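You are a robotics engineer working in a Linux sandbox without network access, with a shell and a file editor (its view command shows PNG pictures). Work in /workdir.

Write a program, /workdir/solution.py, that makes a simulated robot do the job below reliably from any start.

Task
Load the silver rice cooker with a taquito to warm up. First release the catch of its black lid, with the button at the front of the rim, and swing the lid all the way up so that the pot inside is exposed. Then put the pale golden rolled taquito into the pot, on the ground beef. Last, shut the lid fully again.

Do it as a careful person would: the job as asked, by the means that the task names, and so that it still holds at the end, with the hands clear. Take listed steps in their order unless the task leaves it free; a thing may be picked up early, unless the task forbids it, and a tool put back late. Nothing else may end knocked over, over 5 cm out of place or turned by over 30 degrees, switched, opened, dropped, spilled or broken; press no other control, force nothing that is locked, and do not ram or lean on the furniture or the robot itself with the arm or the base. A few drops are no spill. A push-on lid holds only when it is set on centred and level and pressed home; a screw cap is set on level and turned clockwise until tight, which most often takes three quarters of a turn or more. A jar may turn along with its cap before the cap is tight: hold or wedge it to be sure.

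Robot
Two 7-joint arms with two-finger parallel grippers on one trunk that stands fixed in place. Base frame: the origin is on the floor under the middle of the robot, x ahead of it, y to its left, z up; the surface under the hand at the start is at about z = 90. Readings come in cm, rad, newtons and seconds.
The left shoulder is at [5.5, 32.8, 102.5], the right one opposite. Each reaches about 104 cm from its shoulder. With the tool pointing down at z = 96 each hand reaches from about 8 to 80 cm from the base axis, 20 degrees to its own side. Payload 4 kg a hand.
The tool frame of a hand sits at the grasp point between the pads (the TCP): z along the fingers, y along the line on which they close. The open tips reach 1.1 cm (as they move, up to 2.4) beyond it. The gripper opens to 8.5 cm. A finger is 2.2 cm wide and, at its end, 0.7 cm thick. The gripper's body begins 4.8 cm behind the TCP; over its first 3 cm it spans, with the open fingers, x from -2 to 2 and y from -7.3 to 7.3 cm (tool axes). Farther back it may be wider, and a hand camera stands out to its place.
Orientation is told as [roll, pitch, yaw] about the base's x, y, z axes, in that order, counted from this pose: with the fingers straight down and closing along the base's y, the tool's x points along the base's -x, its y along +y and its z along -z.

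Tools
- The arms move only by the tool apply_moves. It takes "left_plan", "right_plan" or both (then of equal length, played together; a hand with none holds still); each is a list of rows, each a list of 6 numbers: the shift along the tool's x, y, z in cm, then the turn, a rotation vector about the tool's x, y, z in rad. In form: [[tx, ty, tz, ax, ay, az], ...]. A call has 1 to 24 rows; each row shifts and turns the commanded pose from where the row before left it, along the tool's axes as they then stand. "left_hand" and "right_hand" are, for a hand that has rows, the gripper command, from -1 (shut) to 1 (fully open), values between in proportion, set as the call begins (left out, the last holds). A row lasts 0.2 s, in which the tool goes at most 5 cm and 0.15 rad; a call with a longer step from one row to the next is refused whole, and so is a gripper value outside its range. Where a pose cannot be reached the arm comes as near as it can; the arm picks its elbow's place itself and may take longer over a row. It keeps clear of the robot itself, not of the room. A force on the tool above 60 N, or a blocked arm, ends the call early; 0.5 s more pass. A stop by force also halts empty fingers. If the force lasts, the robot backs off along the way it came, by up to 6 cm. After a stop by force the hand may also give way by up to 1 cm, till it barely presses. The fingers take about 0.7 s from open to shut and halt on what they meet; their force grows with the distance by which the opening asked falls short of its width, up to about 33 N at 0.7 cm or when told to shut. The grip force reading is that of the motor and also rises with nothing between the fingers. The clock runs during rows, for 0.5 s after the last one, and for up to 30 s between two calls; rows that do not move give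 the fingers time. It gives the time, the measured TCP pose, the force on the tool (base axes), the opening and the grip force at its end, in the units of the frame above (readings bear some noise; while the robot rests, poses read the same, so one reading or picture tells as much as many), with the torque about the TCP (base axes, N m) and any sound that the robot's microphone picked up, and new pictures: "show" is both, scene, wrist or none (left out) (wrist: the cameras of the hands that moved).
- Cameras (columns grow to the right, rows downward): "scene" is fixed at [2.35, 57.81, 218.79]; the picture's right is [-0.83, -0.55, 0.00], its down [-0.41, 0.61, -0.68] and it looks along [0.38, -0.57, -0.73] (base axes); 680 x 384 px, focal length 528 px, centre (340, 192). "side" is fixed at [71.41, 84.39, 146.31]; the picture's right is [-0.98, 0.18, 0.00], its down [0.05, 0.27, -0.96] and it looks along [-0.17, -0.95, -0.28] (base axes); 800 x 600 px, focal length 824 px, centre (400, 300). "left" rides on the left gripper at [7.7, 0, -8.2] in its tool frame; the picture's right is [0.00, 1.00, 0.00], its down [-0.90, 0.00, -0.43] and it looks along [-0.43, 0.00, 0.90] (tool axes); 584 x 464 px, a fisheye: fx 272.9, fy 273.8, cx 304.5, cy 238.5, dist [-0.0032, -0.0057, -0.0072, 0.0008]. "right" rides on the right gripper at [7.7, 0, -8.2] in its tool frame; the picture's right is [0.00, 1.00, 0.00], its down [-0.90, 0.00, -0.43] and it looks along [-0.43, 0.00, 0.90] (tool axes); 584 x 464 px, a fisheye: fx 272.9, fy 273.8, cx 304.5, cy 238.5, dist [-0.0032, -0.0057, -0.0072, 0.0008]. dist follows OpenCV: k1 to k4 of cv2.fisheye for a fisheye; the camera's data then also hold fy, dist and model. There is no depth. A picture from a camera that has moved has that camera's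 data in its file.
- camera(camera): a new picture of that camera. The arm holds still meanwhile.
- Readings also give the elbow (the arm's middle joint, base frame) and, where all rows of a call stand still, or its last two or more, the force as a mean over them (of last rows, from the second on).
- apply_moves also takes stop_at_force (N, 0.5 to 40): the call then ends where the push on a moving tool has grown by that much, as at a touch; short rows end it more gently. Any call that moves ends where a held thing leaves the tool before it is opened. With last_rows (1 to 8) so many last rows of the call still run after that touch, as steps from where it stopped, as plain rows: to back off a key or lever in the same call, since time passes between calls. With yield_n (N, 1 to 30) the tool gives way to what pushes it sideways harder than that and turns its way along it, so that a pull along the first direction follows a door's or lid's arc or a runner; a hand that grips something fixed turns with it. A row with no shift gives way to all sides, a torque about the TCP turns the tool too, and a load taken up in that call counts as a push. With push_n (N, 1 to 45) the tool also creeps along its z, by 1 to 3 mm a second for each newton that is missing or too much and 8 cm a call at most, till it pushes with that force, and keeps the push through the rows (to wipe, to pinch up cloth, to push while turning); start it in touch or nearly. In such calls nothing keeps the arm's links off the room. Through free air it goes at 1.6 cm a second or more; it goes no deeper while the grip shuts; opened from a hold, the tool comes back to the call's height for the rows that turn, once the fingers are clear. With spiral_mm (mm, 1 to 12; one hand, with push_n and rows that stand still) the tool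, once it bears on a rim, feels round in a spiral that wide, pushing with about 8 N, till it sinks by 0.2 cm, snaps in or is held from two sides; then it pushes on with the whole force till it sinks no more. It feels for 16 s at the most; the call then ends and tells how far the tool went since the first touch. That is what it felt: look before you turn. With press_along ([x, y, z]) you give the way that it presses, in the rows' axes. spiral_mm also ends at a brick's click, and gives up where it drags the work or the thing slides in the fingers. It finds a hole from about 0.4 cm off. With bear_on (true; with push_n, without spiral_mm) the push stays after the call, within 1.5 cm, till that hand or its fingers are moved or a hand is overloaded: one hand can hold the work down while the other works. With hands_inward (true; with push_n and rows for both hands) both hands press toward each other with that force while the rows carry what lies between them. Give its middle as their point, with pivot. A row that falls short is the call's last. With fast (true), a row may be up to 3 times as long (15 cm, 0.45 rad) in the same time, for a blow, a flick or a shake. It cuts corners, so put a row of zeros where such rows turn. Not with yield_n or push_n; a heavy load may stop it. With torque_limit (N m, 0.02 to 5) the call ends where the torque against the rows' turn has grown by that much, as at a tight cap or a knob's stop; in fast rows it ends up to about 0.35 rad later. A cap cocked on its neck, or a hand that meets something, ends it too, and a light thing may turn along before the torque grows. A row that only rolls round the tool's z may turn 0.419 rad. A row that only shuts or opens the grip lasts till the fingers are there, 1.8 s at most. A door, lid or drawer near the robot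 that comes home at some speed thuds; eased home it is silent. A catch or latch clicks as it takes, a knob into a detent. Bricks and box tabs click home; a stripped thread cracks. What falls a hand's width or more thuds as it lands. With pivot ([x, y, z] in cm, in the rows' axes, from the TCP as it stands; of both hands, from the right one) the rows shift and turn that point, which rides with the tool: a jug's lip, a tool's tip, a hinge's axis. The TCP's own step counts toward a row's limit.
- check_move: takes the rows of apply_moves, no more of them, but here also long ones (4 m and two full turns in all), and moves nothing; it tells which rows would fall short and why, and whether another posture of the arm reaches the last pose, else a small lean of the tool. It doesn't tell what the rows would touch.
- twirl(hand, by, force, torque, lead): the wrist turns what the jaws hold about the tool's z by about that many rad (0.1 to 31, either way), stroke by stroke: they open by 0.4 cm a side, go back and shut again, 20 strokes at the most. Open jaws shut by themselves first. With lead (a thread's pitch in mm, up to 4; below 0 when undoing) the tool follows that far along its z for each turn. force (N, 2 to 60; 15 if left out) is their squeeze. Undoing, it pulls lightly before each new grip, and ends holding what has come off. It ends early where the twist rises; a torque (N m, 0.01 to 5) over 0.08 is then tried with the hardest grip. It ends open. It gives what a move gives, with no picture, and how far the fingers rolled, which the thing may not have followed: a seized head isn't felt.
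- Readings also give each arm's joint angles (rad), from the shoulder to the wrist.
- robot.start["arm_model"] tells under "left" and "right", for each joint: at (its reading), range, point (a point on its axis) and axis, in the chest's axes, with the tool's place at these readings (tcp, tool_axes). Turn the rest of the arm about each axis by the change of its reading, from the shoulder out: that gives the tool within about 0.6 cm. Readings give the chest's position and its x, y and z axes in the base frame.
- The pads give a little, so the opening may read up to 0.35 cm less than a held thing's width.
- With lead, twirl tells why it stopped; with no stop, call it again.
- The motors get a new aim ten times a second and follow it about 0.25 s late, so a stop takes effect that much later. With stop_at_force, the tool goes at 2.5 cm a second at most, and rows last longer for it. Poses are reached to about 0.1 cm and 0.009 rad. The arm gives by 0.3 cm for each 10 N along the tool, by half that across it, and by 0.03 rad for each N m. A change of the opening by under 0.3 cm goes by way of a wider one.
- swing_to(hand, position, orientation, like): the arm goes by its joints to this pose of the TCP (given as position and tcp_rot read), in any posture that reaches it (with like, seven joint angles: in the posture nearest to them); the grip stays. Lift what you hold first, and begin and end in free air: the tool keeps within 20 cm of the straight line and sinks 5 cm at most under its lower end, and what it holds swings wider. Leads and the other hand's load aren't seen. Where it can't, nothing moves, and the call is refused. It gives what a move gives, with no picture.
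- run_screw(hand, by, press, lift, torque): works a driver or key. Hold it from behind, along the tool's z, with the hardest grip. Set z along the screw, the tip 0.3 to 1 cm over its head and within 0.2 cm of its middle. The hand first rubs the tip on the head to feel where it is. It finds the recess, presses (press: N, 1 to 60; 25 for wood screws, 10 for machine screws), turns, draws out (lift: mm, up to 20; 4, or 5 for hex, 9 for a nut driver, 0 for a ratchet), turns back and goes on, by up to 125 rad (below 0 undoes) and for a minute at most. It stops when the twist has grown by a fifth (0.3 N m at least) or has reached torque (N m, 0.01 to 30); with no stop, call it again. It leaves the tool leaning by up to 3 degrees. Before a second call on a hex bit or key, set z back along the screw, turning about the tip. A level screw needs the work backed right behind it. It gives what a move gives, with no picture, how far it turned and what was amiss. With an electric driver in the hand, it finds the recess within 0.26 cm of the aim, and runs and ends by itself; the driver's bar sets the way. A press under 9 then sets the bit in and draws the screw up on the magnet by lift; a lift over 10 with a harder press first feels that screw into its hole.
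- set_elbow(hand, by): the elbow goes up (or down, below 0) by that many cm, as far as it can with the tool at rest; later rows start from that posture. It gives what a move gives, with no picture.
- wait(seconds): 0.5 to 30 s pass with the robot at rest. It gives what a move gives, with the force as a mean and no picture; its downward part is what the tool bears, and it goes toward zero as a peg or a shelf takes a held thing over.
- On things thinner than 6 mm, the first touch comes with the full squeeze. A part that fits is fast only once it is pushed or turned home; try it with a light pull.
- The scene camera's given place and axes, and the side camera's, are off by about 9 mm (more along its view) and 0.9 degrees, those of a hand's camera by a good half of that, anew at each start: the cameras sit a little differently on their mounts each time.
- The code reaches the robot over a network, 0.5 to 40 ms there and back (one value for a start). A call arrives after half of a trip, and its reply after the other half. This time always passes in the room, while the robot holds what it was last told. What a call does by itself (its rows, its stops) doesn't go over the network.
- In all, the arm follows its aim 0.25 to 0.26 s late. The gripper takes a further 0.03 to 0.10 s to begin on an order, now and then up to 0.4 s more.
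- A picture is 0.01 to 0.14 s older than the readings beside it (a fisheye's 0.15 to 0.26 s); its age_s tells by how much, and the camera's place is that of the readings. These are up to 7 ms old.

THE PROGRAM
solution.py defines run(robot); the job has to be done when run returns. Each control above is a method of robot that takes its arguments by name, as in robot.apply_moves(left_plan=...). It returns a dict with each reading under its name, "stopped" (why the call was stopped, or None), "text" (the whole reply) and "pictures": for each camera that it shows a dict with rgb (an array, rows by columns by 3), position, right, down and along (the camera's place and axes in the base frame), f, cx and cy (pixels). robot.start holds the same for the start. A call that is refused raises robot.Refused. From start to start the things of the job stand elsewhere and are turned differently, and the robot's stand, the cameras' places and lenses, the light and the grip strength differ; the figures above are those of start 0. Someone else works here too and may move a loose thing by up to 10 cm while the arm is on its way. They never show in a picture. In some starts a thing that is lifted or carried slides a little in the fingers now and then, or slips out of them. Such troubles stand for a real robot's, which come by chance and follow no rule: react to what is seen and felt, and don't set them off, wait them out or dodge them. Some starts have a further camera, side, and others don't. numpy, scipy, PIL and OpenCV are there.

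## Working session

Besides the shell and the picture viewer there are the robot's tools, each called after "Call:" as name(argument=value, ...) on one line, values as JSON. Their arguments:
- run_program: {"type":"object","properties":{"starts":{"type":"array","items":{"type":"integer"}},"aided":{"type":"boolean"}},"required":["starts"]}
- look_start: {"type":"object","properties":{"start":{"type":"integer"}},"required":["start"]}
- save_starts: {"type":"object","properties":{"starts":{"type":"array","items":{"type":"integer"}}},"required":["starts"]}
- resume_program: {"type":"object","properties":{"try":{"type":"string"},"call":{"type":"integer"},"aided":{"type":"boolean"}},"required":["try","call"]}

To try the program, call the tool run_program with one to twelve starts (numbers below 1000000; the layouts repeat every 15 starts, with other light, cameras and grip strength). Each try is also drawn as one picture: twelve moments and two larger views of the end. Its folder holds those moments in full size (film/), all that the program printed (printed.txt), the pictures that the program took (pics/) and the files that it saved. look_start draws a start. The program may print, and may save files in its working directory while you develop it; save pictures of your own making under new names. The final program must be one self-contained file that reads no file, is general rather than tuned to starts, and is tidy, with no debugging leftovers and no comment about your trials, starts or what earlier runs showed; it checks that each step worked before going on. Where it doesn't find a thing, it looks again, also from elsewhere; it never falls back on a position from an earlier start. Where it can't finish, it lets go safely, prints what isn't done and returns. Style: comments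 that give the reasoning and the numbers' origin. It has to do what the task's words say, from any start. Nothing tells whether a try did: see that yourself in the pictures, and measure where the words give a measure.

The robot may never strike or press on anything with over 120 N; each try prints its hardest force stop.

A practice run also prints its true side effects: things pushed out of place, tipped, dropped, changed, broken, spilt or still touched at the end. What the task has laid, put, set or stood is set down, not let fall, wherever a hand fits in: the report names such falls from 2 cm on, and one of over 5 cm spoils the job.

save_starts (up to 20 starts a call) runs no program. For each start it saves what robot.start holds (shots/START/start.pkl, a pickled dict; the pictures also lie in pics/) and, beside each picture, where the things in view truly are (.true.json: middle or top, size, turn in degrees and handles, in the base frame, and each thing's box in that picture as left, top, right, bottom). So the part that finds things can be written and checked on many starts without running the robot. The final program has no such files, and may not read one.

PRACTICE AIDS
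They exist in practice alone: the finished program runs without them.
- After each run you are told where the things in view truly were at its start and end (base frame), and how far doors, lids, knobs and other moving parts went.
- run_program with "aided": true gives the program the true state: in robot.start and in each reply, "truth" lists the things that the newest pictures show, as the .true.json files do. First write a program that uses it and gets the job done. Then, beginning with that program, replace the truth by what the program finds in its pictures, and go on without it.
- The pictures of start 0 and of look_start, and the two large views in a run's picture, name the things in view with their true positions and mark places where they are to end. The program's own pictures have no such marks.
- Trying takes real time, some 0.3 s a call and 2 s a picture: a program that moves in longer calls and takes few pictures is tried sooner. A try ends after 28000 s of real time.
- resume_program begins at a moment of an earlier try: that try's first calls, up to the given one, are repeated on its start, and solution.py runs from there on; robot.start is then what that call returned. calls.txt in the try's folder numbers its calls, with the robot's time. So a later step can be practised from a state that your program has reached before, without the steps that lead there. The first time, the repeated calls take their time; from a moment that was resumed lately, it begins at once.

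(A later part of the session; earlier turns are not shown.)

View /workdir/runs/044_start250013/film.png

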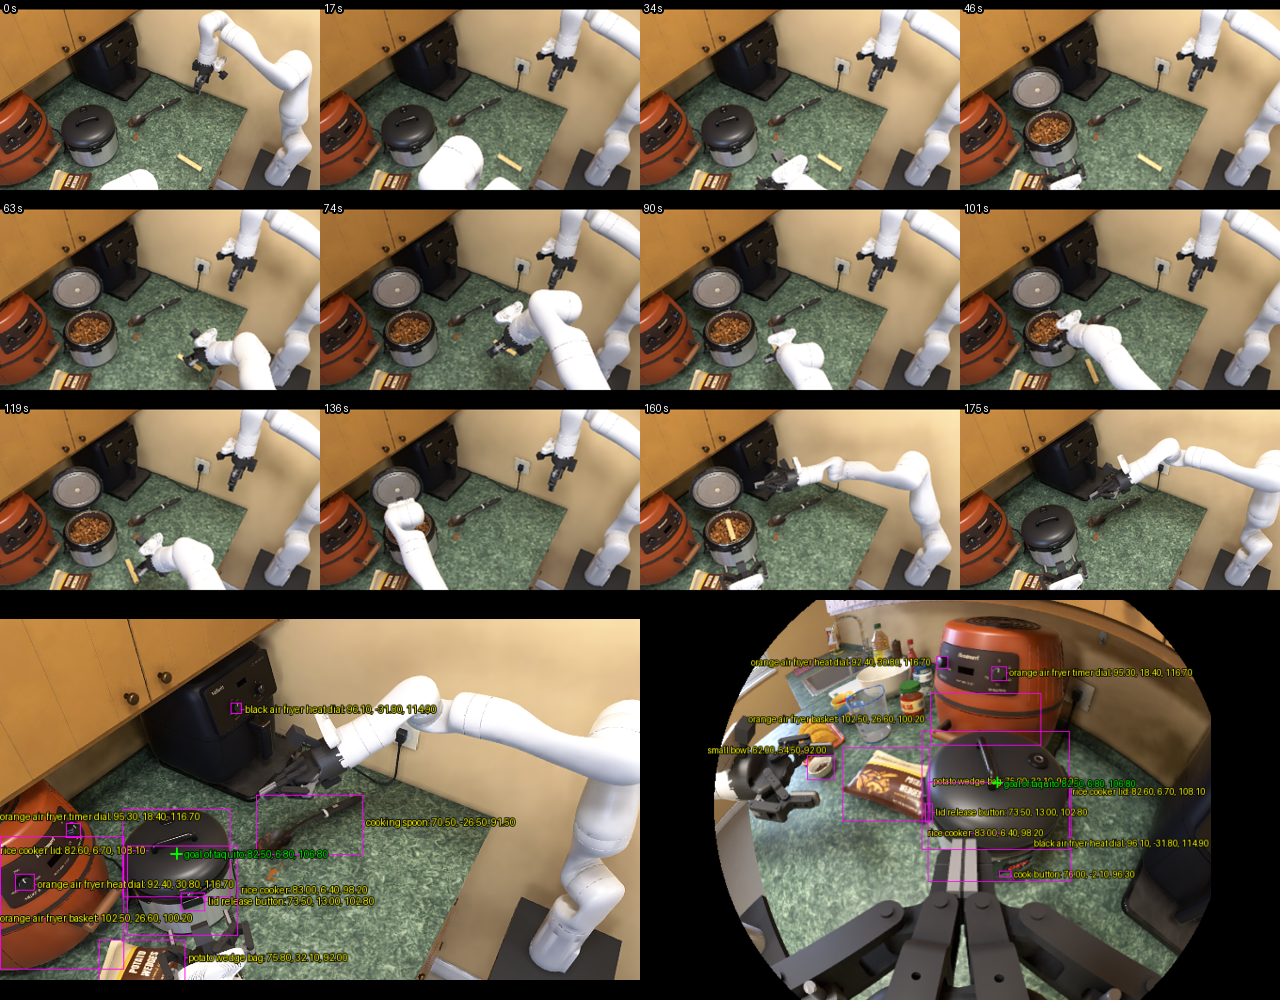

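View /tmp/m2.png

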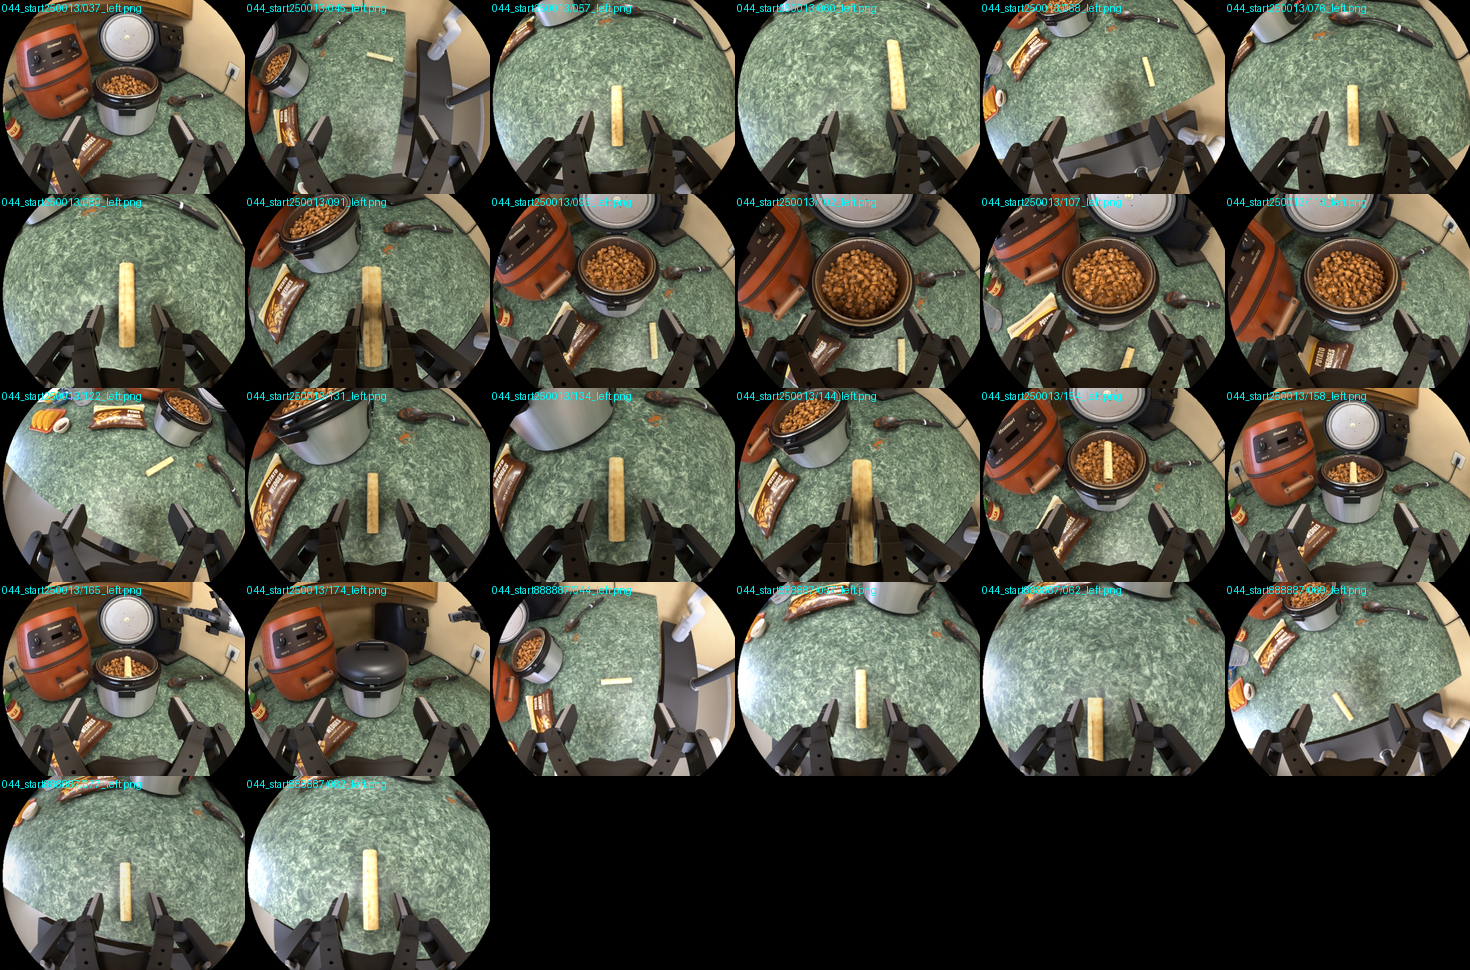

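View /tmp/m3.png

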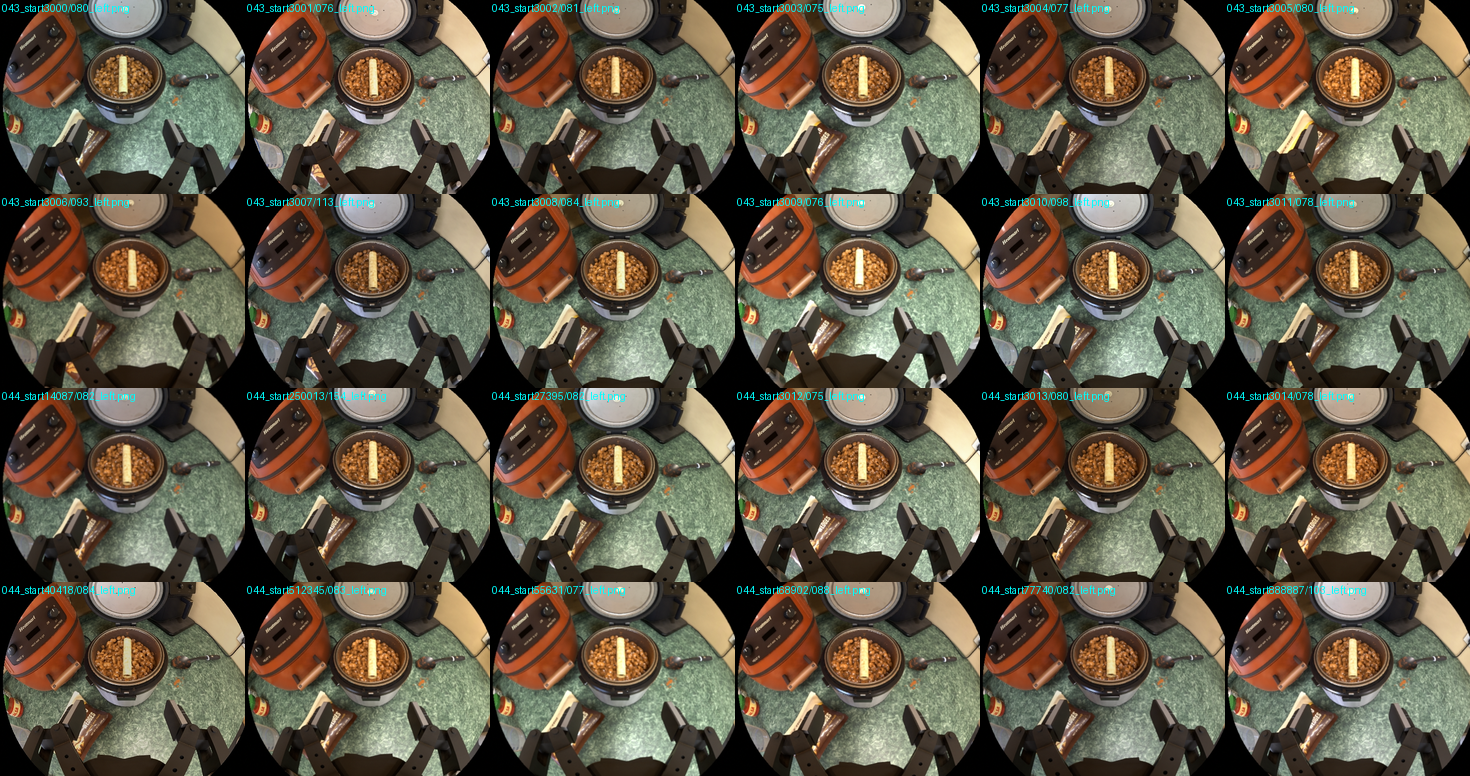

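```bash
cd /workdir; for d in runs/043_* runs/044_*; do cmp -s solution.py $d/solution.py || echo "differs $d"; done; echo checked; python3 -m py_compile solution.py && echo compiles; grep -nE "open\(|pickle|truth|np\.load|imread|TODO|debug" solution.py; grep -niE "#.*(trial|start [0-9]|earlier run|practice)" solution.py; grep -n "print(" solution.py; cat runs/043_*/printed.txt runs/044_*/printed.txt | sort | uniq -c
```

```text
checked
compiles
684:                print(f'Looking for it again: {trouble}.')
885:                print(f'While letting go: {trouble}.')
907:            print(f"Gave up: {trouble}. Not done: {', '.join(name for name, _ in steps[k:])}.")
911:        print(f'The taquito was laid in the pot and the lid is shut, but {sign}: '
914:        print('Done: the taquito was laid on the beef and the lid is shut.')
     24 Done: the taquito was laid on the beef and the lid is shut.
      1 Looking for it again: the taquito slipped out of the fingers.
```

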